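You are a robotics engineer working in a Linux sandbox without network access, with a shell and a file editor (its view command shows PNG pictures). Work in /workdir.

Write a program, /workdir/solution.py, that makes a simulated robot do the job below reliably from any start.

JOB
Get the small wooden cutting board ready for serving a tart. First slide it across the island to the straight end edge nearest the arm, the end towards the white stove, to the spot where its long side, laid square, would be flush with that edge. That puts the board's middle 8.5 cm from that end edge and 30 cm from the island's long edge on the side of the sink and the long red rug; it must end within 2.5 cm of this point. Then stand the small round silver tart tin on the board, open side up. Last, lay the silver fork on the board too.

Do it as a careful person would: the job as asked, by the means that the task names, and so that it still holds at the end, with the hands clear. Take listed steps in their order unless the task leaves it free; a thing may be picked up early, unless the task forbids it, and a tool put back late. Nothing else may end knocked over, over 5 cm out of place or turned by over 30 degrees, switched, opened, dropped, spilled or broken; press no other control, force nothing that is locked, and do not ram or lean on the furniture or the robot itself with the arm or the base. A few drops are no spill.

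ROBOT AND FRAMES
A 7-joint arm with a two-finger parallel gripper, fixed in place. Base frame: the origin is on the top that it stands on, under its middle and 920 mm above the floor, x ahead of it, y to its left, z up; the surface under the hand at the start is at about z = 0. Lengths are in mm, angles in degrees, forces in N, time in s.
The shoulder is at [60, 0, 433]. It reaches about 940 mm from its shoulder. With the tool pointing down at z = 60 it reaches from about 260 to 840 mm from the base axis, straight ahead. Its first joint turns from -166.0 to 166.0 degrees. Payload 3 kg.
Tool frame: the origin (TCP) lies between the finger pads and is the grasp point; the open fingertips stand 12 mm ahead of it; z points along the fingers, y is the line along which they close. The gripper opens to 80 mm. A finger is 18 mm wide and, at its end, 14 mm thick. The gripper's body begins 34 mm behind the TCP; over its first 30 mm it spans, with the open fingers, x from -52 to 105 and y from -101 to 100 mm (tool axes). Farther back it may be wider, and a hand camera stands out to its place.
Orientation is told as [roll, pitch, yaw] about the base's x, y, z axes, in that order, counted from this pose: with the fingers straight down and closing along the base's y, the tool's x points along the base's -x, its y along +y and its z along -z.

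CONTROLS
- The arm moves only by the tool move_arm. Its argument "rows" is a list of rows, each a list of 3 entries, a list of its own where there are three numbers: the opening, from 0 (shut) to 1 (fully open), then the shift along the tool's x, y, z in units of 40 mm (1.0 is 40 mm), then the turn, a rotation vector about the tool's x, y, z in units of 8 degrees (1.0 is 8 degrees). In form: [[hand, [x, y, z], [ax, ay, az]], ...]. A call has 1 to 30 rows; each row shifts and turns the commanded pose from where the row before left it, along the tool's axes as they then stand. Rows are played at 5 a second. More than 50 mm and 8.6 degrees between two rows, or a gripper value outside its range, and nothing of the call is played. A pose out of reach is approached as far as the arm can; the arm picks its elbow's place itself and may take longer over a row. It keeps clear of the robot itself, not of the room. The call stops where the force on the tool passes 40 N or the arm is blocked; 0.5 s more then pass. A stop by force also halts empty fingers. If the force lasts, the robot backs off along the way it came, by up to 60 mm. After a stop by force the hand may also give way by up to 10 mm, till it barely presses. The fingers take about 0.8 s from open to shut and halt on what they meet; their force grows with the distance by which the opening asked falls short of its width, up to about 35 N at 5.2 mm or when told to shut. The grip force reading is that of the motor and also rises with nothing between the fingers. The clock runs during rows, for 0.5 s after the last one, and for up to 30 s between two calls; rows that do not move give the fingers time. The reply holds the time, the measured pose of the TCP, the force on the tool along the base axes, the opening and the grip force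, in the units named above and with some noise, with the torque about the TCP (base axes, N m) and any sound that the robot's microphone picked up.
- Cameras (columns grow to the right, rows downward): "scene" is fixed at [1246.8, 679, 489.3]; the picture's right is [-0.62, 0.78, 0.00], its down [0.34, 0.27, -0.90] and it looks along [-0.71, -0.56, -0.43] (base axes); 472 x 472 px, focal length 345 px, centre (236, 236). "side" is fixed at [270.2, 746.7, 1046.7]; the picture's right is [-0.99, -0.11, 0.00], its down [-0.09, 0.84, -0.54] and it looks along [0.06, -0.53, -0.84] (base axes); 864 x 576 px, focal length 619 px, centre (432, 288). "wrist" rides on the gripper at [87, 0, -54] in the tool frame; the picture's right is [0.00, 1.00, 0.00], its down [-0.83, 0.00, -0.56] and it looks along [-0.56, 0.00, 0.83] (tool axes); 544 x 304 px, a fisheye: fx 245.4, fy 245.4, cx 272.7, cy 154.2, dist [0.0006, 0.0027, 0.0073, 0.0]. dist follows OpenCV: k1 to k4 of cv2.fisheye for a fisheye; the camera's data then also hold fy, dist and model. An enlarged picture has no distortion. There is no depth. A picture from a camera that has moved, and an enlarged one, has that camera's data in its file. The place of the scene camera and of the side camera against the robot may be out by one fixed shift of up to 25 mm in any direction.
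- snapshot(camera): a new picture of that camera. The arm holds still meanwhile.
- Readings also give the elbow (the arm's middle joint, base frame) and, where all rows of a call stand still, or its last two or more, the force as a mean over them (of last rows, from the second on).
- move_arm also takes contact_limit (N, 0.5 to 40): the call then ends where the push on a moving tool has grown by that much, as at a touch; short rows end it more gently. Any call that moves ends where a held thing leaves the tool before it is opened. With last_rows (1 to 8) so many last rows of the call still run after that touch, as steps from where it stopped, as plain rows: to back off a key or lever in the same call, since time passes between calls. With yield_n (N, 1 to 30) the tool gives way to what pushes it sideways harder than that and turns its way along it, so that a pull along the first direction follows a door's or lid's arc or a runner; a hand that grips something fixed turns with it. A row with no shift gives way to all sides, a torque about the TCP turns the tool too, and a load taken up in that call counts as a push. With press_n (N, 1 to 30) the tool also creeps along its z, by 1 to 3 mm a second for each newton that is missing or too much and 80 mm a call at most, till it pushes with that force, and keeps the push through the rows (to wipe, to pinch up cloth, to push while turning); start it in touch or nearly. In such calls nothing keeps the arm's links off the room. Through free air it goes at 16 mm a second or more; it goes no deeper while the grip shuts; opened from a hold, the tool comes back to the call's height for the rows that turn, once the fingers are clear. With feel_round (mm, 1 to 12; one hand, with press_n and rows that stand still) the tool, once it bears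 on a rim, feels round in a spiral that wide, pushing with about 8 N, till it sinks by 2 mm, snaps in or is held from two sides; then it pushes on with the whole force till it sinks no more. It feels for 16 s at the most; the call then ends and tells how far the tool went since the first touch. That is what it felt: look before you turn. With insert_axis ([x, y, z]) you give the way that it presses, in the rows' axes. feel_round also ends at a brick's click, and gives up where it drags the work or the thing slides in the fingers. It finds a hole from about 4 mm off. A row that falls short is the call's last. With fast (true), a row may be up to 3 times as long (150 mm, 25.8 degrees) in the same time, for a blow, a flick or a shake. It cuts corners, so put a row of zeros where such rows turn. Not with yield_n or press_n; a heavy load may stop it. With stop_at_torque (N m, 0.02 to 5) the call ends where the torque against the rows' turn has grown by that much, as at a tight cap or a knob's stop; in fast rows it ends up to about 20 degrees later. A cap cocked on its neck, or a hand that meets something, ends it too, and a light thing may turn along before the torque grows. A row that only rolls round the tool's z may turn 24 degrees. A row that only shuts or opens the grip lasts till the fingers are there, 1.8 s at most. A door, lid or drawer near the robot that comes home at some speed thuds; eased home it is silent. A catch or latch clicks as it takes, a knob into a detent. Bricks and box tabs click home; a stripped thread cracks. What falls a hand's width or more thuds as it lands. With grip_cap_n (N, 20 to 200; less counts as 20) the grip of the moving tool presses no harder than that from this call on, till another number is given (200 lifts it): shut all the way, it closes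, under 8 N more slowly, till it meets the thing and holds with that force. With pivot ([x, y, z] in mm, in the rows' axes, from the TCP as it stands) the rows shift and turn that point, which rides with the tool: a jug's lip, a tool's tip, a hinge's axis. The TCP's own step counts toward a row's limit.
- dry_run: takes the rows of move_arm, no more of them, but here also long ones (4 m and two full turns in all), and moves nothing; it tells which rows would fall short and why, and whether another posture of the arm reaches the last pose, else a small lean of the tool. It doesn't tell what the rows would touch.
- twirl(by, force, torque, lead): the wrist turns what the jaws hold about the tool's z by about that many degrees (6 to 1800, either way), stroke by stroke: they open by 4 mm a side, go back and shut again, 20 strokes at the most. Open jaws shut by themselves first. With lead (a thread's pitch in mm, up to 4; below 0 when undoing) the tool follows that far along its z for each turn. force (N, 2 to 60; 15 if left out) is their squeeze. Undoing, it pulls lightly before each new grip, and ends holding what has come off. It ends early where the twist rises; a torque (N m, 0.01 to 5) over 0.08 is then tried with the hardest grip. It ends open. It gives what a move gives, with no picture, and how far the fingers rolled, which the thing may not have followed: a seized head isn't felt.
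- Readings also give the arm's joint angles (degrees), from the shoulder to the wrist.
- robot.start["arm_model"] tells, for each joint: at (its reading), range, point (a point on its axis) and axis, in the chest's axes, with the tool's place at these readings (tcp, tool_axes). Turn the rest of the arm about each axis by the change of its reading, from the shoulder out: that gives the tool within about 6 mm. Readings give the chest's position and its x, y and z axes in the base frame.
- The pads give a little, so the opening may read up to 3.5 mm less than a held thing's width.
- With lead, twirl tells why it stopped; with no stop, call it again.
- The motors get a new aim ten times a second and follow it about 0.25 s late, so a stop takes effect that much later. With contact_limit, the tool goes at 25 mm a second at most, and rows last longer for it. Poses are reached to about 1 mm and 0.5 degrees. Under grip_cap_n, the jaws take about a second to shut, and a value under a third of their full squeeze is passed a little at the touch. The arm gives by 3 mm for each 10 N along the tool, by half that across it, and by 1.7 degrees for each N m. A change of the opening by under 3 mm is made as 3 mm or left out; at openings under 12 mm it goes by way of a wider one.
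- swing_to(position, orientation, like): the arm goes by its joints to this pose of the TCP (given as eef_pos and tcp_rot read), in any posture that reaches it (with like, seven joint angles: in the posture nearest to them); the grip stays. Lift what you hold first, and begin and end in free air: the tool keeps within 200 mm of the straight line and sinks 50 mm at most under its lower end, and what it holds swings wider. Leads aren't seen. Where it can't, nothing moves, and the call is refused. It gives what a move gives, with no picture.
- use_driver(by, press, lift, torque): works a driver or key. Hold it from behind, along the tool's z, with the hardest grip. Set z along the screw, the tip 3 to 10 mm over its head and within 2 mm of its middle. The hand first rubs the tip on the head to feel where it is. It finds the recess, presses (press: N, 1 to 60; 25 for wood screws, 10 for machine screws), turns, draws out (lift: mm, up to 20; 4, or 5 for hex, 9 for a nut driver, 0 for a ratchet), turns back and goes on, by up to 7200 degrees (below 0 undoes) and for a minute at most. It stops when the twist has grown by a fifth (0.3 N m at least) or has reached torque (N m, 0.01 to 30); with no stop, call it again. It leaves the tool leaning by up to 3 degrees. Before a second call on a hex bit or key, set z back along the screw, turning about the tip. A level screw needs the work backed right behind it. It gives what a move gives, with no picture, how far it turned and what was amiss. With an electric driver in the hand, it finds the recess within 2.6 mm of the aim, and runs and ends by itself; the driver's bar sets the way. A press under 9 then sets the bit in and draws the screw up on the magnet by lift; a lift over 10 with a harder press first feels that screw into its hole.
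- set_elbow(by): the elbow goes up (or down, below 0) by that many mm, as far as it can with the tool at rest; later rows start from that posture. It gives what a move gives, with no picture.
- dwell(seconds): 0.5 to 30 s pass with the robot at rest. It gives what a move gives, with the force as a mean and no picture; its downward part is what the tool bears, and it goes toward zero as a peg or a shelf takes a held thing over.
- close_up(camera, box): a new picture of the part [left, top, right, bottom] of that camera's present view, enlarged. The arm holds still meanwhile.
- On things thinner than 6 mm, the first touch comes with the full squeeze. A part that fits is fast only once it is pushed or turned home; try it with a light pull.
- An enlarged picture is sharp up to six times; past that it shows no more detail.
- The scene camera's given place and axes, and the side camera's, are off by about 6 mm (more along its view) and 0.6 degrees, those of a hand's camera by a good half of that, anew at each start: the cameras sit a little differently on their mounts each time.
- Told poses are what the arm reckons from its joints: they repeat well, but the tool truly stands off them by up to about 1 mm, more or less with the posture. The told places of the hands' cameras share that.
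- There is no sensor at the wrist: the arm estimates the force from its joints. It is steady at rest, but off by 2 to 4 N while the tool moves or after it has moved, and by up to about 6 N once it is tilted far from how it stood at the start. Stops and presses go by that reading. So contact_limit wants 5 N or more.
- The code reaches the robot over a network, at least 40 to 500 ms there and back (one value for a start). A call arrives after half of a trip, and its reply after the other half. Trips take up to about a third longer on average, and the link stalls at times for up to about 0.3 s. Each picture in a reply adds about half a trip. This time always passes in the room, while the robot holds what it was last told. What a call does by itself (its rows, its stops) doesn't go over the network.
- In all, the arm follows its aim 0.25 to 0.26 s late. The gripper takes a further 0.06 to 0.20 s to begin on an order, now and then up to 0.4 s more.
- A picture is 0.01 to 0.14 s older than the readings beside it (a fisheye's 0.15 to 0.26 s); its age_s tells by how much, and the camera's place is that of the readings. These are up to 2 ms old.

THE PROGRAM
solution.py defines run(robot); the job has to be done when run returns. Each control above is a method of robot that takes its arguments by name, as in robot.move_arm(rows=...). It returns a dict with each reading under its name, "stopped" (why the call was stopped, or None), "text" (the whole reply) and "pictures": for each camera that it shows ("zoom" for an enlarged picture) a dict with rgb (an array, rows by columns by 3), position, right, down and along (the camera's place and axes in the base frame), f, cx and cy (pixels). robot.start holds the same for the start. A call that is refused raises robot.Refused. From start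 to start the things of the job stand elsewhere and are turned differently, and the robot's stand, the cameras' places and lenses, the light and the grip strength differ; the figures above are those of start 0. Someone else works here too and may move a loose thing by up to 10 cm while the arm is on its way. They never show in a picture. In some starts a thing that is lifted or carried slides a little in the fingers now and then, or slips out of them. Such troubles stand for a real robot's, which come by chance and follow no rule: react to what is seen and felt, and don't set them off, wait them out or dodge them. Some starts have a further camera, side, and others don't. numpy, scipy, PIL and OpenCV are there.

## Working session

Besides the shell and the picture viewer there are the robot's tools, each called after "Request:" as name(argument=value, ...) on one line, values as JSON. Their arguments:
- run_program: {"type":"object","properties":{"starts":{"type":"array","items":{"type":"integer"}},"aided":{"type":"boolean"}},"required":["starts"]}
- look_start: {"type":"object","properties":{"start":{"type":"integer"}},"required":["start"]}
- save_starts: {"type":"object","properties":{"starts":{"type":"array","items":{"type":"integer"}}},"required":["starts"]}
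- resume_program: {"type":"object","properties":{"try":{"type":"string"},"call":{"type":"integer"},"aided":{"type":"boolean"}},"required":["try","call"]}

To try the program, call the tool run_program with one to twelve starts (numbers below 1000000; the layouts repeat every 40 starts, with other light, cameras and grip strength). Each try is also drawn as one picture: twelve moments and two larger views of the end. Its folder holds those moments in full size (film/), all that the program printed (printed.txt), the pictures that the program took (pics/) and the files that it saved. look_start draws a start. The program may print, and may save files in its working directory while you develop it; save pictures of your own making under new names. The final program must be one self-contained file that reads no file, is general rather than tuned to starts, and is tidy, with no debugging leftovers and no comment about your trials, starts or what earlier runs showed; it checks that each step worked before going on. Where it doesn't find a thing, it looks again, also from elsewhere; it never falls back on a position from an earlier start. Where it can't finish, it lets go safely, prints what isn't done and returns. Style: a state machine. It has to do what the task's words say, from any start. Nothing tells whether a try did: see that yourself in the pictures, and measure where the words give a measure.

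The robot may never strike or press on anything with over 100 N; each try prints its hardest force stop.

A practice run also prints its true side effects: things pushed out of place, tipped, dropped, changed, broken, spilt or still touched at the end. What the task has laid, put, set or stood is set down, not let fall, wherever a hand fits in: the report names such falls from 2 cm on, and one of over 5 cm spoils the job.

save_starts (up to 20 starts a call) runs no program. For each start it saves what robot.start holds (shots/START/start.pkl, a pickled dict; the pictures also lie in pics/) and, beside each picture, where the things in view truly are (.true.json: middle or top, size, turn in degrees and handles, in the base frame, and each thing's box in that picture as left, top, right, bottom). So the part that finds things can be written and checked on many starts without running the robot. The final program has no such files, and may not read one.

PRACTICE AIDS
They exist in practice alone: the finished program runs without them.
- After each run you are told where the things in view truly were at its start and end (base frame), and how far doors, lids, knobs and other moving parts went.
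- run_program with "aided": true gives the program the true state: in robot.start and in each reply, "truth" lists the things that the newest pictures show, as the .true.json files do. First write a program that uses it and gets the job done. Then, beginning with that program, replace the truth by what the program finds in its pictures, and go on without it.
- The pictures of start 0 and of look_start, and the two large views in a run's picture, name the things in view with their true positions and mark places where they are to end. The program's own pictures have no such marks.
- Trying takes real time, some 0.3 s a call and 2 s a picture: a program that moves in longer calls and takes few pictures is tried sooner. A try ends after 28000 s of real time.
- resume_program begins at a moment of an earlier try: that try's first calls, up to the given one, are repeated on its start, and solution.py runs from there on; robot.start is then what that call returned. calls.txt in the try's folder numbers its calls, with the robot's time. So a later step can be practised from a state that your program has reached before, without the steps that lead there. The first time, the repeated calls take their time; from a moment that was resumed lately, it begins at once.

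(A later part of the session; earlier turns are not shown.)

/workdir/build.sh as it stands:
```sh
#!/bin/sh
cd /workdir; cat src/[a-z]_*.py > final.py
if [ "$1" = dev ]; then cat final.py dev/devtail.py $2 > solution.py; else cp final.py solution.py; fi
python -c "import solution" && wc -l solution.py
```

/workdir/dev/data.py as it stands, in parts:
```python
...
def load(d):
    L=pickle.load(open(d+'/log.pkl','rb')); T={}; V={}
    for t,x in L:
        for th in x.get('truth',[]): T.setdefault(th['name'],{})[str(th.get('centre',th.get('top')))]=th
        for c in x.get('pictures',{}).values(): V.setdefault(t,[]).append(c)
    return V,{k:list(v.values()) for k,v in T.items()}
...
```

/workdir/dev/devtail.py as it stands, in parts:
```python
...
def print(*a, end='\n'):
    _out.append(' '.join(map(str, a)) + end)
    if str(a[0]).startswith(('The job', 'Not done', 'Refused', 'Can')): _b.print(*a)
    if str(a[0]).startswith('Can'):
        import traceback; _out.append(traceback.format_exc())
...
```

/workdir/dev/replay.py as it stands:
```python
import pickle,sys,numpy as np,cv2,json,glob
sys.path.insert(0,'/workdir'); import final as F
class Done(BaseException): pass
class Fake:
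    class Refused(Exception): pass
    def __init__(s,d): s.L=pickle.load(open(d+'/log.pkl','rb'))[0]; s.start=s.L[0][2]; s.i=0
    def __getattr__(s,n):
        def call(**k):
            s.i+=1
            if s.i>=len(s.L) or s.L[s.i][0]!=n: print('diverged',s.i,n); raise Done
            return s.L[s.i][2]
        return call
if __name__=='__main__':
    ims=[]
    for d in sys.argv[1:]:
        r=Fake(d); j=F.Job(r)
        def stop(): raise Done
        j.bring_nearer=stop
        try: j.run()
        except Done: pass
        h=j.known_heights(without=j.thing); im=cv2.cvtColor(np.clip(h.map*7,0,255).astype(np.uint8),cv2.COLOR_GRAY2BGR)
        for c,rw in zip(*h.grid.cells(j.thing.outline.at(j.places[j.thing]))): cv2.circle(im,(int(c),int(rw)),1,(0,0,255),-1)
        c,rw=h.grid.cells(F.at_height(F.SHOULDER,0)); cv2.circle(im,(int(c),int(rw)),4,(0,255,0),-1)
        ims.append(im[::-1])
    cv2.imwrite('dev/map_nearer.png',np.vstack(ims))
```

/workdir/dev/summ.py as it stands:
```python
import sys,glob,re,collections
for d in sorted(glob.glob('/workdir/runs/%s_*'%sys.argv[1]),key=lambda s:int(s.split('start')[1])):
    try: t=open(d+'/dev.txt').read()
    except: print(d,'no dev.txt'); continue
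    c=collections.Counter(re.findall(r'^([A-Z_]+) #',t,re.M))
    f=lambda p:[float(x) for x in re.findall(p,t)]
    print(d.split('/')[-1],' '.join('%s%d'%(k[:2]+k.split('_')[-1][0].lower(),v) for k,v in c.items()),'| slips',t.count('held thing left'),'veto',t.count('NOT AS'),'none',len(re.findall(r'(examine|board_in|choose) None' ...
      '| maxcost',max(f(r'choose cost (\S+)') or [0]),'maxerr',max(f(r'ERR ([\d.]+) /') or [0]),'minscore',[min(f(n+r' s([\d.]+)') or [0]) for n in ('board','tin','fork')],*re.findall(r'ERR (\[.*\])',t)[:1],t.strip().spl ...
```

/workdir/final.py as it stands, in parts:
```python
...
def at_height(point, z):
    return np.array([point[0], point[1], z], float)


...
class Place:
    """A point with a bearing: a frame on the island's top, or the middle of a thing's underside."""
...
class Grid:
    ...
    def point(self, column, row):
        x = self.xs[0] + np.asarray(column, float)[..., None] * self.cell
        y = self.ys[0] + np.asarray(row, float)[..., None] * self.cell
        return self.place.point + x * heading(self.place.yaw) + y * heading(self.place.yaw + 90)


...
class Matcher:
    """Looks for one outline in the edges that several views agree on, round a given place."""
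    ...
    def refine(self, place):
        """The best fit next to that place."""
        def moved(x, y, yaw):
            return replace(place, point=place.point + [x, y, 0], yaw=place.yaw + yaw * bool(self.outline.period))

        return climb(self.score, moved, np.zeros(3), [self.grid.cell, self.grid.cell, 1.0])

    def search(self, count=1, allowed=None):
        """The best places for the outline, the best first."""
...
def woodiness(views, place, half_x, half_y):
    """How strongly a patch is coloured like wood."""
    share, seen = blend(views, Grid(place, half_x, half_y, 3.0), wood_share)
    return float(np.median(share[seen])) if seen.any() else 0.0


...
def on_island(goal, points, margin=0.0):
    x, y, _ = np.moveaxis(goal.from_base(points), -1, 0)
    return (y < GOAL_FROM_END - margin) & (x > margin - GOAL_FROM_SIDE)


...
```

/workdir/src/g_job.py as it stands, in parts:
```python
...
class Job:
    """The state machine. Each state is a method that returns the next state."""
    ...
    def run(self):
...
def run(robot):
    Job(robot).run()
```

```bash
cd /workdir; python dev/summ.py 034 | cut -c1-230; for s in 230 70 151; do echo "== $s"; sed -n '/examine silver/,$p' runs/034_start$s/dev.txt | grep -e 'examine silver' -e nearer -e 'feel' -e 'choose None' -e stopped | cut -c1-150 | head -12; done
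cat > dev/endcheck.py <<'E'
# end state of aided dev runs from the truth in their logs
import sys,glob,pickle,numpy as np
def R(a):
    a=np.radians(a);return np.array([[np.cos(a),-np.sin(a)],[np.sin(a),np.cos(a)]])
for d in sorted(glob.glob(f'runs/{sys.argv[1]}_*')):
    L=pickle.load(open(d+'/log.pkl','rb'))[0]; T={}
    for n,k,x in L:
        for t in x.get('truth',[]) or []: T[t['name']]=t
    I,b,t,f=(T[n] for n in('island end','bread board','tart tin','silver fork'))
    g=np.array(I['top'][:2])+R(I['yaw'])@[-280.7,393.9]; B=np.array(b['centre'][:2]); loc=lambda o:(R(b['yaw']).T@(np.array(o['centre'][:2])-B)).round().tolist()
    print(d[-8:],'miss %.0f'%np.linalg.norm(g-B),'tin',loc(t),t['centre'][2],t.get('tilt'),'fork',loc(f),f['centre'][2],f.get('tilt'))
E
python dev/endcheck.py 034
```

```text
034_start70 SUs1 FIb7 SLb3 FIt6 PIu3 CAc2 SEd2 DRn1 | slips 0 veto 1 none 0 dry 0 movefail 0 otherstops 0 | maxcost 53.4 maxerr 2.4 minscore [0.78, 0.82, 0.39] [0.4 1.1 0. ] The job is done. end t=200 calls 113
034_start151 SUs1 FIb5 SLb2 FIt6 PIu3 CAc2 SEd2 DRn1 | slips 0 veto 0 none 0 dry 0 movefail 0 otherstops 0 | maxcost 21.1 maxerr 3.4 minscore [0.69, 0.78, 0.82] [-2.5  1.5  0. ] The job is done. end t=192 calls 104
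034_start210 SUs1 FIb9 SLb3 FIt9 PIu4 CAc4 SEd2 | slips 2 veto 1 none 0 dry 0 movefail 0 otherstops 0 | maxcost 1.9 maxerr 2.8 minscore [0.75, 0.89, 0.75] [-0.4  0.4  0. ] The job is done. end t=273 calls 139
034_start211 SUs1 FIb4 SLb1 FIt5 PIu2 CAc2 SEd2 | slips 0 veto 0 none 0 dry 0 movefail 0 otherstops 0 | maxcost 3.4 maxerr 3.8 minscore [0.74, 0.89, 0.74] [1.5 0.7 0. ] The job is done. end t=178 calls 85
034_start212 SUs1 FIb4 SLb1 FIt5 PIu2 CAc2 SEd2 | slips 0 veto 0 none 0 dry 0 movefail 0 otherstops 0 | maxcost 5.4 maxerr 2.9 minscore [0.71, 0.88, 0.78] [-0.1 -0.4  0. ] The job is done. end t=157 calls 88
034_start213 SUs1 FIb4 SLb1 FIt5 PIu2 CAc2 SEd2 | slips 0 veto 0 none 0 dry 0 movefail 0 otherstops 0 | maxcost 1.8 maxerr 4.0 minscore [0.77, 0.88, 0.66] [-0.5  1.1  0. ] The job is done. end t=191 calls 88
034_start214 SUs1 FIb4 SLb1 FIt5 PIu2 CAc2 SEd2 | slips 0 veto 0 none 0 dry 0 movefail 0 otherstops 0 | maxcost 1.9 maxerr 4.5 minscore [0.78, 0.83, 0.71] [-2.6  2.3  0. ] The job is done. end t=150 calls 83
034_start230 SUs1 FIb6 SLb2 FIt8 PIu4 CAc3 SEd2 DRn1 | slips 1 veto 0 none 0 dry 0 movefail 0 otherstops 0 | maxcost 51.3 maxerr 4.0 minscore [0.77, 0.87, 0.59] [0.6 1.1 0. ] The job is done. end t=216 calls 124
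== 230
   examine silver fork s0.59 at [794, -199, 0] yaw 86 ERR 2.6 / -1.2 (tilt 0) 0
   choose nearer [-5, -5, -4, -3, -2, -2, -2, -2] 66 [-20.  -0.  19.] [-72.  34.   0.]
   feel -1.4 q [-22, 88, 16, 50, -45, 10, -154]
   examine silver fork s0.76 at [721, -224, 0] yaw 86 ERR 1.8 / -0.7 (tilt 0) 0
   feel 0.1 q [-13, 77, 6, 58, -2, 42, -51]
      #91 move_arm stopped: stopped in row 6: the held thing left the tool; the commanded pose is now the measured one | z 67.0 F [-1.4, -0.6, -0.4] g
   examine silver fork s0.74 at [703, -240, 0] yaw 79 ERR 2.9 / -1.1 (tilt 0) 0
   feel 0.0 q [-11, 72, 4, 66, -5, 42, -40]
   feel -0.1 q [33, 60, 21, 94, -35, 32, -60]
   examine silver fork s0.79 at [-1, -51, 22] yaw -180 ERR 1.7 / -0.7 (tilt 0) 0
== 70
   examine silver fork s0.39 at [791, -204, 0] yaw 87 ERR 2.3 / 0.2 (tilt 0) 0
   choose nearer [-5, -5, -4, -3, -3, -2, -2, -2] 62 [-20.  -0.  19.] [-61.  52.   0.]
   feel -0.9 q [-23, 88, 18, 51, -50, 10, -150]
   examine silver fork s0.66 at [717, -208, 0] yaw 85 ERR 0.9 / -0.7 (tilt 0) 0
   feel 0.3 q [-12, 79, 8, 54, -5, 44, -48]
   feel 0.8 q [29, 60, 24, 96, -33, 31, -64]
   examine silver fork s0.60 at [0, -55, 22] yaw -180 ERR 2.3 / -0.8 (tilt 0) 0
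== 151
   examine silver fork s0.82 at [808, -147, 0] yaw 78 ERR 3.4 / 0.1 (tilt 0) 0
   choose nearer [-6, -5, -5, -5, -5, -5, -5, -4] 110 [-60.  -0.  19.] [-74.  30.   0.]
   feel -0.9 q [-17, 80, 8, 64, -46, 2, -144]
   examine silver fork s0.88 at [735, -174, 0] yaw 78 ERR 3.1 / -0.5 (tilt 0) 0
   feel 0.4 q [-5, 77, 2, 57, 2, 42, -39]
   feel 0.1 q [38, 60, 20, 93, -26, 30, -64]
   examine silver fork s0.87 at [1, -52, 22] yaw -179 ERR 3.4 / -0.3 (tilt 0) 0
start151 miss 3 tin [-46.0, 21.0] 34.0 0 fork [5.0, -52.0] 27.0 0
start210 miss 3 tin [-47.0, 10.0] 34.0 0 fork [4.0, -55.0] 27.0 0
start211 miss 4 tin [-45.0, 13.0] 34.0 0 fork [17.0, -52.0] 27.0 0
start212 miss 2 tin [-44.0, 14.0] 34.0 0 fork [1.0, -53.0] 27.0 0
start213 miss 7 tin [-41.0, 14.0] 34.0 0 fork [3.0, -52.0] 27.0 0
start214 miss 6 tin [-42.0, 18.0] 34.0 0 fork [5.0, -51.0] 27.0 0
start230 miss 4 tin [-40.0, 13.0] 34.0 0 fork [5.0, -53.0] 27.0 0
_start70 miss 3 tin [-42.0, 16.0] 34.0 0 fork [4.0, -52.0] 27.0 0
```

Request:
resume_program(try="033_start230", call=85, aided=true)

```text
start 230: the program ran to its end; ended at 327 s after 135 calls; force stops 0; side effects: none; picture: runs/035_start230/film.png
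truly, at the start (base frame, mm): bread board middle [182.0, 390.0, 11.0], turned -45.0 degrees; island end top [389.0, 92.0, 0.0], turned -45.0 degrees; tart tin middle [835.0, -36.0, 12.0], turned 117.0 degrees; silver fork middle [887.0, -135.0, 5.0], turned 42.0 degrees; dish cloth middle [469.0, 170.0, 1.0], its own corners [[304.0, 161.0, 1.0], [472.0, 8.0, 1.0], [627.0, 177.0, 1.0], [459.0, 330.0, 1.0]], 100% lying open; top island drawer middle [160.0, 406.0, -174.0], slid to 0.0 (shut 0.0, open 390.0); wooden spoon middle [672.0, 64.0, 4.0], turned 40.0 degrees
truly, at the end (base frame, mm): bread board middle [469.0, 571.0, 11.0], turned -45.0 degrees; island end top [389.0, 92.0, 0.0], turned -45.0 degrees; tart tin middle [451.0, 612.0, 34.0], turned -177.0 degrees; silver fork middle [435.0, 530.0, 27.0], turned 136.0 degrees; dish cloth middle [469.0, 170.0, 1.0], its own corners [[304.0, 161.0, 1.0], [472.0, 8.0, 1.0], [627.0, 177.0, 1.0], [459.0, 330.0, 1.0]], 100% lying open
truly, parts that move: top island drawer slides from 0 (shut) to 390 (open) mm: 0 at the start, 0 to 0 on the way, 0 at the end; second island drawer slides from 0 (shut) to 390 (open) mm: 0 at the start, 0 to 0 on the way, 0 at the end
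The job is done.
```

```bash
cd /workdir; d=$(ls -d runs/035_*); sed -n '/examine silver/,$p' $d/dev.txt | grep -v -e '^FIND_' -e 'dry:' | cut -c1-150 | head -30
```

```text
   examine silver fork s0.65 at [879, -222, 0] yaw 86 ERR 1.9 / -0.7 (tilt 0) 0
PICK_UP #35 t=215
   choose None
DRAW_NEARER #60 t=215
   choose nearer [16, 17, 21, 25, 26, 26, 28, 29] 83 [-88.   0.  19.] [ 6. 80.  0.]
   feel -1.4 q [-30, 95, 23, 39, -45, 16, -160]
   examine silver fork s0.69 at [827, -164, 0] yaw 85 ERR 2.1 / -0.3 (tilt 0) 0
PICK_UP #69 t=240
   choose None
DRAW_NEARER #94 t=240
   choose nearer [-3, -3, -2, -1, -1, -1, 0, 0] 103 [-88.   0.  19.] [-58.  55.   0.]
   feel -1.3 q [-27, 89, 20, 50, -52, 11, -150]
   examine silver fork s0.71 at [750, -166, 0] yaw 85 ERR 2.1 / -0.5 (tilt 0) 0
PICK_UP #103 t=265
   choose cost 11.9 (best 11.9) att [ 15. -14.  47.] strain 1.1 gripcost 10.2
DRAW_NEARER #104 t=265
   choose nearer [-6, -6, -6, -5, -5, -4, -4, -4] 100 [-20.   0.  19.] [-79.  10.   0.]
   feel -1.3 q [-21, 83, 15, 59, -56, 6, -142]
   examine silver fork s0.78 at [690, -213, 0] yaw 85 ERR 2.2 / -0.3 (tilt 0) 0
PICK_UP #113 t=290
   choose cost 0.5 (best 0.5) att [ 0.  0. 45.] strain 0.0 gripcost 0.0
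   feel 0.0 q [-12, 73, 8, 65, -11, 43, -40]
   grip 0 gap 9.9 force 39.2
CARRY #118 t=300
   via [[551.0, -220.0], [274.0, -60.0]]
   choose cost 0.6 (best 0.6) att [ 0.  0. 82.] strain 0.0 [  0. -52.  22.]
SET_DOWN #122 t=309
   feel -0.1 q [31, 60, 24, 94, -39, 34, -59]
   grip 30 gap 29.8 force 0.1
   board_in bread board s0.76 at [-4, -9, 0] yaw 2 ERR 2.4 / 0.4 (tilt 0)
```

```bash
cd /workdir; cp final.py dev/final_run035.py; ./build.sh dev
```

```text
1300 solution.py
```

Request:
run_program(starts=[215,216,217,218,219,220,221,222,223,224,225,226], aided=true)

```text
start 215: the program ran to its end; ended at 158 s after 85 calls; force stops 0; side effects: none; picture: runs/036_start215/film.png
truly, at the start (base frame, mm): bread board middle [178.0, 501.0, 11.0], turned -45.0 degrees; island end top [283.0, 127.0, 0.0], turned -45.0 degrees; tart tin middle [836.0, 21.0, 12.0], turned -20.0 degrees; silver fork middle [636.0, -127.0, 5.0], turned -49.0 degrees; dish cloth middle [363.0, 206.0, 1.0], its own corners [[198.0, 196.0, 1.0], [365.0, 44.0, 1.0], [521.0, 212.0, 1.0], [353.0, 365.0, 1.0]], 100% lying open; wooden spoon middle [566.0, 99.0, 4.0], turned 40.0 degrees; walnut middle [683.0, 101.0, 13.0], turned -52.0 degrees; walnut middle [761.0, 151.0, 13.0], turned -46.0 degrees
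truly, at the end (base frame, mm): bread board middle [358.0, 603.0, 11.0], turned -44.0 degrees; island end top [283.0, 127.0, 0.0], turned -45.0 degrees; tart tin middle [339.0, 643.0, 34.0], turned 47.0 degrees; silver fork middle [323.0, 564.0, 27.0], turned 135.0 degrees; dish cloth middle [363.0, 206.0, 1.0], its own corners [[198.0, 196.0, 1.0], [365.0, 44.0, 1.0], [521.0, 212.0, 1.0], [353.0, 365.0, 1.0]], 100% lying open
truly, parts that move: second island drawer slides from 0 (shut) to 390 (open) mm: 0 at the start, 0 to 0 on the way, 0 at the end
The job is done.

start 216: the program ran to its end; ended at 192 s after 111 calls; force stops 0; side effects: none; picture: runs/036_start216/film.png
truly, at the start (base frame, mm): bread board middle [350.0, 177.0, 11.0], turned -90.0 degrees; island end top [190.0, -210.0, 0.0], turned -90.0 degrees; tart tin middle [539.0, -662.0, 12.0], turned -59.0 degrees; silver fork middle [355.0, -594.0, 5.0], turned 14.0 degrees; wooden spoon middle [370.0, -430.0, 4.0], turned -5.0 degrees; dish cloth middle [302.0, -212.0, 1.0], its own corners [[178.0, -101.0, 1.0], [189.0, -328.0, 1.0], [418.0, -318.0, 1.0], [407.0, -92.0, 1.0]], 100% lying open; walnut middle [454.0, -512.0, 13.0], turned -97.0 degrees; walnut middle [544.0, -532.0, 13.0], turned -91.0 degrees; walnut middle [184.0, -502.0, 13.0], turned -103.0 degrees
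truly, at the end (base frame, mm): bread board middle [577.0, 67.0, 11.0], turned -95.0 degrees; island end top [190.0, -210.0, 0.0], turned -90.0 degrees; tart tin middle [598.0, 106.0, 34.0], turned 7.0 degrees; silver fork middle [523.0, 63.0, 27.0], turned 85.0 degrees; dish cloth middle [302.0, -212.0, 1.0], its own corners [[178.0, -101.0, 1.0], [189.0, -328.0, 1.0], [418.0, -318.0, 1.0], [407.0, -92.0, 1.0]], 100% lying open
truly, parts that move: top island drawer slides from 0 (shut) to 390 (open) mm: 0 at the start, 0 to 0 on the way, 0 at the end; second island drawer slides from 0 (shut) to 390 (open) mm: 0 at the start, 0 to 0 on the way, 0 at the end
The job is done.

start 217: the program ran to its end; ended at 236 s after 137 calls; force stops 1, the hardest at 58 N; side effects: none; picture: runs/036_start217/film.png
truly, at the start (base frame, mm): bread board middle [186.0, 377.0, 11.0], turned -45.0 degrees; island end top [318.0, 92.0, 0.0], turned -45.0 degrees; tart tin middle [888.0, 43.0, 12.0], turned 102.0 degrees; silver fork middle [662.0, -136.0, 5.0], turned 136.0 degrees; dish cloth middle [399.0, 170.0, 1.0], its own corners [[233.0, 161.0, 1.0], [401.0, 8.0, 1.0], [556.0, 177.0, 1.0], [388.0, 330.0, 1.0]], 100% lying open; wooden spoon middle [601.0, 64.0, 4.0], turned 40.0 degrees; walnut middle [521.0, -119.0, 13.0], turned -58.0 degrees; walnut middle [718.0, 65.0, 13.0], turned -52.0 degrees; walnut middle [796.0, 115.0, 13.0], turned -46.0 degrees
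truly, at the end (base frame, mm): bread board middle [396.0, 567.0, 11.0], turned -45.0 degrees; island end top [318.0, 92.0, 0.0], turned -45.0 degrees; tart tin middle [379.0, 605.0, 34.0], turned 168.0 degrees; silver fork middle [364.0, 512.0, 27.0], turned -44.0 degrees; dish cloth middle [399.0, 170.0, 1.0], its own corners [[233.0, 161.0, 1.0], [401.0, 8.0, 1.0], [556.0, 177.0, 1.0], [388.0, 330.0, 1.0]], 100% lying open
The job is done.

start 218: the program ran to its end; ended at 165 s after 83 calls; force stops 0; side effects: none; picture: runs/036_start218/film.png
truly, at the start (base frame, mm): bread board middle [240.0, 665.0, 11.0], turned -45.0 degrees; island end top [354.0, 127.0, 0.0], turned -45.0 degrees; tart tin middle [897.0, 8.0, 12.0], turned -158.0 degrees; silver fork middle [729.0, -94.0, 5.0], turned 129.0 degrees; walnut middle [556.0, -84.0, 13.0], turned -58.0 degrees; knob middle [148.0, -205.0, 275.0], turned -45.0 degrees; cake plate middle [504.0, -278.0, 17.0], turned -45.0 degrees; cake plate middle [504.0, -277.0, 10.0], turned -45.0 degrees; wooden spoon middle [636.0, 99.0, 4.0], turned 40.0 degrees; silver soup spoon middle [672.0, -177.0, 4.0], turned -40.0 degrees; kitchen roll middle [148.0, -205.0, 125.0], turned -45.0 degrees; dish cloth middle [434.0, 205.0, 1.0], its own corners [[268.0, 196.0, 1.0], [436.0, 43.0, 1.0], [592.0, 212.0, 1.0], [424.0, 365.0, 1.0]], 100% lying open; walnut middle [754.0, 101.0, 13.0], turned -52.0 degrees
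truly, at the end (base frame, mm): bread board middle [434.0, 605.0, 11.0], turned -45.0 degrees; island end top [354.0, 127.0, 0.0], turned -45.0 degrees; tart tin middle [410.0, 649.0, 34.0], turned -94.0 degrees; silver fork middle [388.0, 564.0, 27.0], turned -44.0 degrees; dish cloth middle [434.0, 205.0, 1.0], its own corners [[268.0, 196.0, 1.0], [436.0, 43.0, 1.0], [592.0, 212.0, 1.0], [424.0, 365.0, 1.0]], 100% lying open
truly, parts that move: top island drawer slides from 0 (shut) to 390 (open) mm: 0 at the start, 0 to 0 on the way, 0 at the end
The job is done.

start 219: the program ran to its end; ended at 290 s after 147 calls; force stops 0; side effects: none; picture: runs/036_start219/film.png
truly, at the start (base frame, mm): bread board middle [359.0, 465.0, 11.0], turned -45.0 degrees; island end top [283.0, 57.0, 0.0], turned -45.0 degrees; tart tin middle [880.0, -7.0, 12.0], turned 71.0 degrees; silver fork middle [735.0, -121.0, 5.0], turned -140.0 degrees; dish cloth middle [363.0, 135.0, 1.0], its own corners [[198.0, 125.0, 1.0], [365.0, -27.0, 1.0], [521.0, 142.0, 1.0], [353.0, 294.0, 1.0]], 100% lying open; wooden spoon middle [566.0, 29.0, 4.0], turned 40.0 degrees
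truly, at the end (base frame, mm): bread board middle [369.0, 536.0, 11.0], turned -45.0 degrees; tart tin middle [353.0, 579.0, 34.0], turned 127.0 degrees; silver fork middle [323.0, 491.0, 27.0], turned -45.0 degrees; dish cloth middle [363.0, 135.0, 1.0], its own corners [[198.0, 125.0, 1.0], [365.0, -27.0, 1.0], [521.0, 142.0, 1.0], [353.0, 294.0, 1.0]], 100% lying open
truly, parts that move: top island drawer slides from 0 (shut) to 390 (open) mm: 0 at the start, 0 to 0 on the way, 0 at the end
The job is done.

start 220: the program ran to its end; ended at 196 s after 106 calls; force stops 0; side effects: none; picture: runs/036_start220/film.png
truly, at the start (base frame, mm): bread board middle [86.0, 483.0, 11.0], turned -45.0 degrees; island end top [283.0, 57.0, 0.0], turned -45.0 degrees; tart tin middle [912.0, 45.0, 12.0], turned -4.0 degrees; silver fork middle [786.0, -70.0, 5.0], turned -94.0 degrees; dish cloth middle [363.0, 135.0, 1.0], its own corners [[198.0, 125.0, 1.0], [365.0, -27.0, 1.0], [521.0, 141.0, 1.0], [353.0, 294.0, 1.0]], 100% lying open
truly, at the end (base frame, mm): bread board middle [363.0, 535.0, 11.0], turned -46.0 degrees; island end top [283.0, 57.0, 0.0], turned -45.0 degrees; tart tin middle [345.0, 576.0, 34.0], turned 50.0 degrees; silver fork middle [320.0, 488.0, 27.0], turned -45.0 degrees; dish cloth middle [363.0, 135.0, 1.0], its own corners [[198.0, 125.0, 1.0], [365.0, -27.0, 1.0], [521.0, 141.0, 1.0], [353.0, 294.0, 1.0]], 100% lying open
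The job is done.

start 221: the program ran to its end; ended at 235 s after 113 calls; force stops 0; side effects: none; picture: runs/036_start221/film.png
truly, at the start (base frame, mm): bread board middle [66.0, 318.0, 11.0], turned -45.0 degrees; island end top [318.0, 163.0, 0.0], turned -45.0 degrees; tart tin middle [920.0, 80.0, 12.0], turned 68.0 degrees; silver fork middle [672.0, -92.0, 5.0], turned -49.0 degrees; knob middle [113.0, -170.0, 275.0], turned -45.0 degrees; kitchen roll middle [113.0, -178.0, 125.0], turned -45.0 degrees
truly, at the end (base frame, mm): bread board middle [398.0, 638.0, 11.0], turned -49.0 degrees; island end top [318.0, 163.0, 0.0], turned -45.0 degrees; tart tin middle [387.0, 684.0, 34.0], turned 115.0 degrees; silver fork middle [360.0, 600.0, 27.0], turned 132.0 degrees; dish cloth middle [399.0, 241.0, 1.0], its own corners [[233.0, 231.0, 1.0], [401.0, 79.0, 1.0], [556.0, 248.0, 1.0], [388.0, 400.0, 1.0]], 100% lying open
truly, parts that move: top island drawer slides from 0 (shut) to 390 (open) mm: 0 at the start, 0 to 0 on the way, 0 at the end; bowl drawer slides from 0 (shut) to 390 (open) mm: 0 at the start, 0 to 0 on the way, 0 at the end; second island drawer slides from 0 (shut) to 390 (open) mm: 0 at the start, 0 to 0 on the way, 0 at the end
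The job is done.

start 222: the program ran to its end; ended at 171 s after 90 calls; force stops 1, the hardest at 40 N; side effects: none; picture: runs/036_start222/film.png
truly, at the start (base frame, mm): bread board middle [127.0, 424.0, 11.0], turned -45.0 degrees; island end top [354.0, 127.0, 0.0], turned -45.0 degrees; tart tin middle [822.0, -13.0, 12.0], turned 108.0 degrees; silver fork middle [725.0, -104.0, 5.0], turned 128.0 degrees; walnut middle [556.0, -84.0, 13.0], turned -58.0 degrees; wooden spoon middle [636.0, 99.0, 4.0], turned 40.0 degrees; dish cloth middle [434.0, 206.0, 1.0], its own corners [[268.0, 196.0, 1.0], [436.0, 44.0, 1.0], [591.0, 212.0, 1.0], [423.0, 365.0, 1.0]], 100% lying open; walnut middle [754.0, 101.0, 13.0], turned -52.0 degrees; silver soup spoon middle [672.0, -177.0, 4.0], turned -40.0 degrees; cake plate middle [504.0, -277.0, 17.0], turned -45.0 degrees; cake plate middle [504.0, -277.0, 10.0], turned -45.0 degrees; walnut middle [831.0, 151.0, 13.0], turned -46.0 degrees
truly, at the end (base frame, mm): bread board middle [427.0, 606.0, 11.0], turned -46.0 degrees; island end top [354.0, 127.0, 0.0], turned -45.0 degrees; tart tin middle [409.0, 646.0, 34.0], turned -172.0 degrees; silver fork middle [381.0, 564.0, 27.0], turned -45.0 degrees; dish cloth middle [434.0, 206.0, 1.0], its own corners [[268.0, 196.0, 1.0], [436.0, 44.0, 1.0], [591.0, 212.0, 1.0], [423.0, 365.0, 1.0]], 100% lying open
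truly, parts that move: top island drawer slides from 0 (shut) to 390 (open) mm: 0 at the start, 0 to 0 on the way, 0 at the end; second island drawer slides from 0 (shut) to 390 (open) mm: 0 at the start, 0 to 0 on the way, 0 at the end; bowl drawer slides from 0 (shut) to 390 (open) mm: 0 at the start, 0 to 0 on the way, 0 at the end
The job is done.

start 223: the program ran to its end; ended at 166 s after 93 calls; force stops 0; side effects: none; picture: runs/036_start223/film.png
truly, at the start (base frame, mm): bread board middle [203.0, 636.0, 11.0], turned -45.0 degrees; island end top [283.0, 127.0, 0.0], turned -45.0 degrees; tart tin middle [906.0, 70.0, 12.0], turned -158.0 degrees; silver fork middle [792.0, -15.0, 5.0], turned 130.0 degrees; walnut middle [485.0, -84.0, 13.0], turned -58.0 degrees; silver soup spoon middle [601.0, -177.0, 4.0], turned -40.0 degrees; cake plate middle [433.0, -277.0, 17.0], turned -45.0 degrees; cake plate middle [433.0, -277.0, 10.0], turned -45.0 degrees; wooden spoon middle [566.0, 99.0, 4.0], turned 40.0 degrees; walnut middle [683.0, 101.0, 13.0], turned -52.0 degrees; walnut middle [761.0, 151.0, 13.0], turned -46.0 degrees; soup bowl middle [285.0, -454.0, 31.0], turned -48.0 degrees
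truly, at the end (base frame, mm): bread board middle [362.0, 606.0, 11.0], turned -45.0 degrees; island end top [283.0, 127.0, 0.0], turned -45.0 degrees; tart tin middle [340.0, 650.0, 34.0], turned -93.0 degrees; silver fork middle [316.0, 564.0, 27.0], turned -44.0 degrees; dish cloth middle [363.0, 206.0, 1.0], its own corners [[198.0, 196.0, 1.0], [365.0, 44.0, 1.0], [521.0, 212.0, 1.0], [353.0, 365.0, 1.0]], 100% lying open
The job is done.

start 224: the program ran to its end; ended at 206 s after 107 calls; force stops 0; side effects: none; picture: runs/036_start224/film.png
truly, at the start (base frame, mm): bread board middle [156.0, 573.0, 11.0], turned -45.0 degrees; island end top [212.0, 57.0, 0.0], turned -45.0 degrees; tart tin middle [848.0, 15.0, 12.0], turned 110.0 degrees; silver fork middle [607.0, -217.0, 5.0], turned 144.0 degrees; wooden spoon middle [495.0, 28.0, 4.0], turned 40.0 degrees; walnut middle [415.0, -155.0, 13.0], turned -58.0 degrees; walnut middle [612.0, 30.0, 13.0], turned -52.0 degrees; silver soup spoon middle [530.0, -247.0, 4.0], turned -40.0 degrees; walnut middle [690.0, 80.0, 13.0], turned -46.0 degrees; dish cloth middle [293.0, 135.0, 1.0], its own corners [[127.0, 125.0, 1.0], [295.0, -27.0, 1.0], [450.0, 141.0, 1.0], [282.0, 294.0, 1.0]], 100% lying open; cake plate middle [363.0, -348.0, 17.0], turned -45.0 degrees; cake plate middle [363.0, -348.0, 10.0], turned -45.0 degrees
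truly, at the end (base frame, mm): bread board middle [156.0, 573.0, 11.0], turned -45.0 degrees; island end top [212.0, 57.0, 0.0], turned -45.0 degrees; tart tin middle [848.0, 15.0, 12.0], turned 110.0 degrees; silver fork middle [607.0, -217.0, 5.0], turned 144.0 degrees
Not done: slide the board to the end edge; stand the tart tin on the board; lay the fork on the board.

start 225: the program ran to its end; ended at 204 s after 98 calls; force stops 0; side effects: none; picture: runs/036_start225/film.png
truly, at the start (base frame, mm): bread board middle [145.0, 423.0, 11.0], turned -45.0 degrees; island end top [318.0, 92.0, 0.0], turned -45.0 degrees; tart tin middle [868.0, 56.0, 12.0], turned -161.0 degrees; silver fork middle [672.0, -162.0, 5.0], turned -49.0 degrees; dish cloth middle [399.0, 170.0, 1.0], its own corners [[233.0, 161.0, 1.0], [401.0, 8.0, 1.0], [556.0, 177.0, 1.0], [388.0, 330.0, 1.0]], 100% lying open
truly, at the end (base frame, mm): bread board middle [399.0, 571.0, 11.0], turned -45.0 degrees; island end top [318.0, 92.0, 0.0], turned -45.0 degrees; tart tin middle [387.0, 616.0, 34.0], turned -102.0 degrees; silver fork middle [364.0, 531.0, 27.0], turned 136.0 degrees; dish cloth middle [399.0, 170.0, 1.0], its own corners [[233.0, 161.0, 1.0], [401.0, 8.0, 1.0], [556.0, 177.0, 1.0], [388.0, 330.0, 1.0]], 100% lying open
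The job is done.

start 226: the program ran to its end; ended at 226 s after 110 calls; force stops 0; side effects: none; picture: runs/036_start226/film.png
truly, at the start (base frame, mm): bread board middle [143.0, 559.0, 11.0], turned -45.0 degrees; island end top [354.0, 127.0, 0.0], turned -45.0 degrees; tart tin middle [922.0, 23.0, 12.0], turned -75.0 degrees; silver fork middle [707.0, -127.0, 5.0], turned -49.0 degrees; walnut middle [556.0, -84.0, 13.0], turned -58.0 degrees; wooden spoon middle [636.0, 99.0, 4.0], turned 40.0 degrees; walnut middle [754.0, 101.0, 13.0], turned -52.0 degrees; dish cloth middle [434.0, 206.0, 1.0], its own corners [[268.0, 196.0, 1.0], [436.0, 44.0, 1.0], [591.0, 212.0, 1.0], [423.0, 365.0, 1.0]], 100% lying open; silver soup spoon middle [672.0, -177.0, 4.0], turned -40.0 degrees; cake plate middle [504.0, -277.0, 17.0], turned -45.0 degrees; cake plate middle [504.0, -277.0, 10.0], turned -45.0 degrees; walnut middle [831.0, 151.0, 13.0], turned -46.0 degrees
truly, at the end (base frame, mm): bread board middle [429.0, 607.0, 11.0], turned -44.0 degrees; island end top [354.0, 127.0, 0.0], turned -45.0 degrees; tart tin middle [408.0, 649.0, 34.0], turned -10.0 degrees; silver fork middle [396.0, 566.0, 27.0], turned 136.0 degrees; dish cloth middle [434.0, 206.0, 1.0], its own corners [[268.0, 196.0, 1.0], [436.0, 44.0, 1.0], [591.0, 212.0, 1.0], [423.0, 365.0, 1.0]], 100% lying open
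truly, parts that move: top island drawer slides from 0 (shut) to 390 (open) mm: 0 at the start, 0 to 0 on the way, 0 at the end; second island drawer slides from 0 (shut) to 390 (open) mm: 0 at the start, 0 to 0 on the way, 0 at the end
The job is done.
```

```bash
cd /workdir; python dev/summ.py 036 | cut -c1-210; python dev/endcheck.py 036
```

```text
036_start215 SUs1 FIb4 SLb1 FIt5 PIu2 CAc2 SEd2 | slips 0 veto 0 none 0 dry 0 movefail 0 otherstops 0 | maxcost 1.8 maxerr 3.4 minscore [0.72, 0.88, 0.71] [-1.1  0.9  0. ] The job is done. end t=157 calls 85
036_start216 SUs1 FIb6 SLb2 FIt7 PIu3 CAc3 SEd2 | slips 1 veto 0 none 0 dry 0 movefail 0 otherstops 0 | maxcost 2.4 maxerr 2.1 minscore [0.69, 0.73, 0.82] [ 3.  -0.1  0. ] The job is done. end t=191 calls 111
036_start217 SUs1 FIb8 SLb3 FIt8 PIu4 CAc4 SEd2 | slips 2 veto 0 none 0 dry 0 movefail 0 otherstops 1 | maxcost 3.9 maxerr 3.3 minscore [0.77, 0.87, 0.71] [-0.8  1.2  0. ] The job is done. end t=234 calls 137
036_start218 SUs1 FIb4 SLb1 FIt5 PIu2 CAc2 SEd2 | slips 0 veto 0 none 0 dry 0 movefail 0 otherstops 0 | maxcost 2.6 maxerr 4.2 minscore [0.73, 0.87, 0.81] [-4.8  1.7  0. ] The job is done. end t=163 calls 83
036_start219 SUs1 FIb9 SLb2 FIt11 PIu5 CAc5 SEd2 | slips 3 veto 1 none 0 dry 0 movefail 0 otherstops 0 | maxcost 1.1 maxerr 3.8 minscore [0.74, 0.88, 0.74] [-1. -0.  0.] The job is done. end t=288 calls 147
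036_start220 SUs1 FIb7 SLb3 FIt5 PIu2 CAc2 SEd2 | slips 0 veto 1 none 0 dry 0 movefail 0 otherstops 0 | maxcost 2.0 maxerr 2.8 minscore [0.6, 0.86, 0.77] [-0.4  0.5  0. ] The job is done. end t=194 calls 106
036_start221 SUs1 FIb6 SLb2 FIt7 PIu3 CAc3 SEd2 | slips 1 veto 0 none 0 dry 0 movefail 0 otherstops 0 | maxcost 9.1 maxerr 2.6 minscore [0.64, 0.87, 0.65] [0.4 1.2 0. ] The job is done. end t=233 calls 113
036_start222 SUs1 FIb4 SLb1 FIt6 PIu3 CAc2 SEd2 | slips 0 veto 1 none 0 dry 0 movefail 0 otherstops 1 | maxcost 2.6 maxerr 2.8 minscore [0.73, 0.86, 0.83] [-2.   1.7  0. ] The job is done. end t=169 calls 90
036_start223 SUs1 FIb6 SLb2 FIt5 PIu2 CAc2 SEd2 | slips 0 veto 1 none 0 dry 0 movefail 0 otherstops 0 | maxcost 2.6 maxerr 3.9 minscore [0.76, 0.85, 0.68] [-0.6  0.6  0. ] The job is done. end t=165 calls 93
036_start224 SUs5 FIb5 GIu1 | slips 0 veto 0 none 15 dry 0 movefail 0 otherstops 0 | maxcost 0 maxerr 13.2 minscore [0.41, 0, 0] [ 4.4 -7.5  0. ] Not done: slide the board to the end edg end t=205 calls 107
036_start225 SUs1 FIb5 SLb1 FIt6 PIu3 CAc3 SEd2 | slips 1 veto 0 none 0 dry 0 movefail 0 otherstops 0 | maxcost 1.8 maxerr 2.8 minscore [0.78, 0.87, 0.6] [-0.6  2.6  0. ] The job is done. end t=202 calls 98
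036_start226 SUs1 FIb6 SLb2 FIt6 PIu3 CAc3 SEd2 | slips 1 veto 0 none 0 dry 0 movefail 0 otherstops 0 | maxcost 7.6 maxerr 3.1 minscore [0.7, 0.81, 0.84] [-0.8  0.6  0. ] The job is done. end t=223 calls 110
start215 miss 5 tin [-41.0, 16.0] 34.0 0 fork [2.0, -52.0] 27.0 0
start216 miss 8 tin [-41.0, 18.0] 34.0 0 fork [9.0, -53.0] 27.0 0
start217 miss 3 tin [-39.0, 15.0] 34.0 0 fork [16.0, -62.0] 27.0 0
start218 miss 1 tin [-48.0, 14.0] 34.0 0 fork [-4.0, -62.0] 27.0 0
start219 miss 6 tin [-42.0, 19.0] 34.0 0 fork [-1.0, -64.0] 27.0 0
start220 miss 1 tin [-42.0, 16.0] 34.0 0 fork [4.0, -64.0] 27.0 0
start221 miss 2 tin [-42.0, 22.0] 34.0 0 fork [4.0, -54.0] 27.0 0
start222 miss 7 tin [-41.0, 15.0] 34.0 0 fork [-2.0, -62.0] 27.0 0
start223 miss 2 tin [-47.0, 16.0] 34.0 0 fork [-3.0, -62.0] 27.0 0
start224 miss 142 tin [884.0, 95.0] 12.0 0 fork [878.0, -240.0] 5.0 0
start225 miss 2 tin [-40.0, 23.0] 34.0 0 fork [4.0, -53.0] 27.0 0
start226 miss 6 tin [-44.0, 16.0] 34.0 0 fork [5.0, -52.0] 27.0 0
```

```bash
cd /workdir; cut -c1-160 runs/036_start224/dev.txt | head -30; python - <<'E'
import sys; sys.path.insert(0,'/workdir/dev'); sys.path.insert(0,'/workdir')
from replay import *
r=Fake('runs/036_start224'); j=F.Job(r); bi=j.board_in; ims=[]
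def board_in(views,point,reach,least=0.5):
    m=F.Matcher(F.BOARD,views,F.Place(F.at_height(point,0),j.goal.yaw),reach,min(reach,420),2.5)
    print(len(views),[(p.point.round()[:2].tolist(),round(p.yaw),round(p.score,2),round(F.woodiness(views,p,110,65),2)) for p in m.search(4,lambda q:F.on_island(j.goal,q))],'least wood %.2f'%j.heights.least_wood,'true',round(m.refine(F.Place(np.array([156,573,0.]),-45)).score,2))
    if len(views)==1:
        ims.append(views[0].picture['rgb'][...,::-1])
        if len(ims)==3: raise Done
    return bi(views,point,reach,least)
j.board_in=board_in
try: j.run()
except Done: pass
cv2.imwrite('dev/board224.png',np.vstack(ims))
E
```

```text
SURVEY #0 t=0
      swing -> [-34.0, -13.0, -15.0, 134.0, -3.0, 74.0, 3.0] miss [-0.3  0.3 -0.5] t 6.8 None
      swing -> [62.0, -13.0, 7.0, 135.0, 1.0, 74.0, -1.0] miss [-0.3  0.  -0.3] t 19.1 None
   board_in bread board s0.41 at [-125, -67, 0] yaw 0 ERR 8.5 / 0.6 (tilt 0)
   mount [ 2.3 -4.5 -0.8  0.2  0.4 -0.2] wood 0.26 goal [290. 526.   0.] -44.4 ERR [ 4.4 -7.5  0. ]
FIND_BOARD #15 t=26
   board_in None
   board_in None
   board_in None
SURVEY #21 t=40
      swing -> [-62.0, -13.0, -8.0, 134.0, -2.0, 74.0, 2.0] miss [ 0.5 -0.2 -0.4] t 54.8 None
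      swing -> [49.0, -13.0, 9.0, 134.0, 2.0, 74.0, -1.0] miss [-0.2  0.2 -0.3] t 69.2 None
   board_in bread board s0.53 at [-127, -73, 0] yaw 0 ERR 12.7 / 0.6 (tilt 0)
   mount [ 2.3 -4.5 -0.8  0.2  0.4 -0.2] wood 0.26 goal [290. 526.   0.] -44.4 ERR [ 4.4 -7.5  0. ]
FIND_BOARD #38 t=72
   board_in None
   board_in None
   board_in None
SURVEY #44 t=84
      swing -> [-47.0, -13.0, -3.0, 134.0, -1.0, 74.0, 0.0] miss [-0.4 -0.1  0. ] t 97.6 None
      swing -> [58.0, -13.0, 11.0, 134.0, 2.0, 74.0, -2.0] miss [-0.4 -0.2 -0.6] t 111.4 None
   board_in bread board s0.52 at [-125, -72, 0] yaw 0 ERR 13.2 / 0.6 (tilt 0)
   mount [ 2.3 -4.5 -0.8  0.2  0.4 -0.2] wood 0.26 goal [290. 526.   0.] -44.4 ERR [ 4.4 -7.5  0. ]
FIND_BOARD #58 t=111
   board_in None
   board_in None
   board_in None
SURVEY #64 t=123
      swing -> [-62.0, -13.0, -8.0, 135.0, -2.0, 74.0, 2.0] miss [-0.3 -0.2 -0.5] t 137.3 None
      swing -> [49.0, -13.0, 9.0, 134.0, 2.0, 74.0, -1.0] miss [-0.2 -0.1  0.1] t 151.7 None
6 [([153.0, 565.0], -44, np.float64(0.41), 0.47), ([-108.0, 461.0], 42, np.float64(0.31), 0.49), ([191.0, 528.0], -44, np.float64(0.3), 0.47), ([-82.0, 486.0], 42, np.float64(0.3), 0.48)] least wood 0.26 true 0.41
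1 [([233.0, 582.0], -44, np.float64(0.38), 0.5), ([280.0, 630.0], -44, np.float64(0.38), 0.65), ([148.0, 570.0], -44, np.float64(0.37), 0.47), ([159.0, 627.0], 44, np.float64(0.36), 0.49)] least wood 0.26 true 0.37
1 [([265.0, 608.0], -44, np.float64(0.36), 0.59), ([152.0, 570.0], -44, np.float64(0.35), 0.46), ([27.0, 569.0], 38, np.float64(0.33), 0.46), ([242.0, 583.0], -44, np.float64(0.33), 0.5)] least wood 0.26 true 0.35
1 [([215.0, 578.0], -44, np.float64(0.42), 0.49), ([152.0, 567.0], -44, np.float64(0.39), 0.46), ([178.0, 540.0], -44, np.float64(0.39), 0.46), ([126.0, 602.0], 46, np.float64(0.38), 0.47)] least wood 0.26 true 0.39
```

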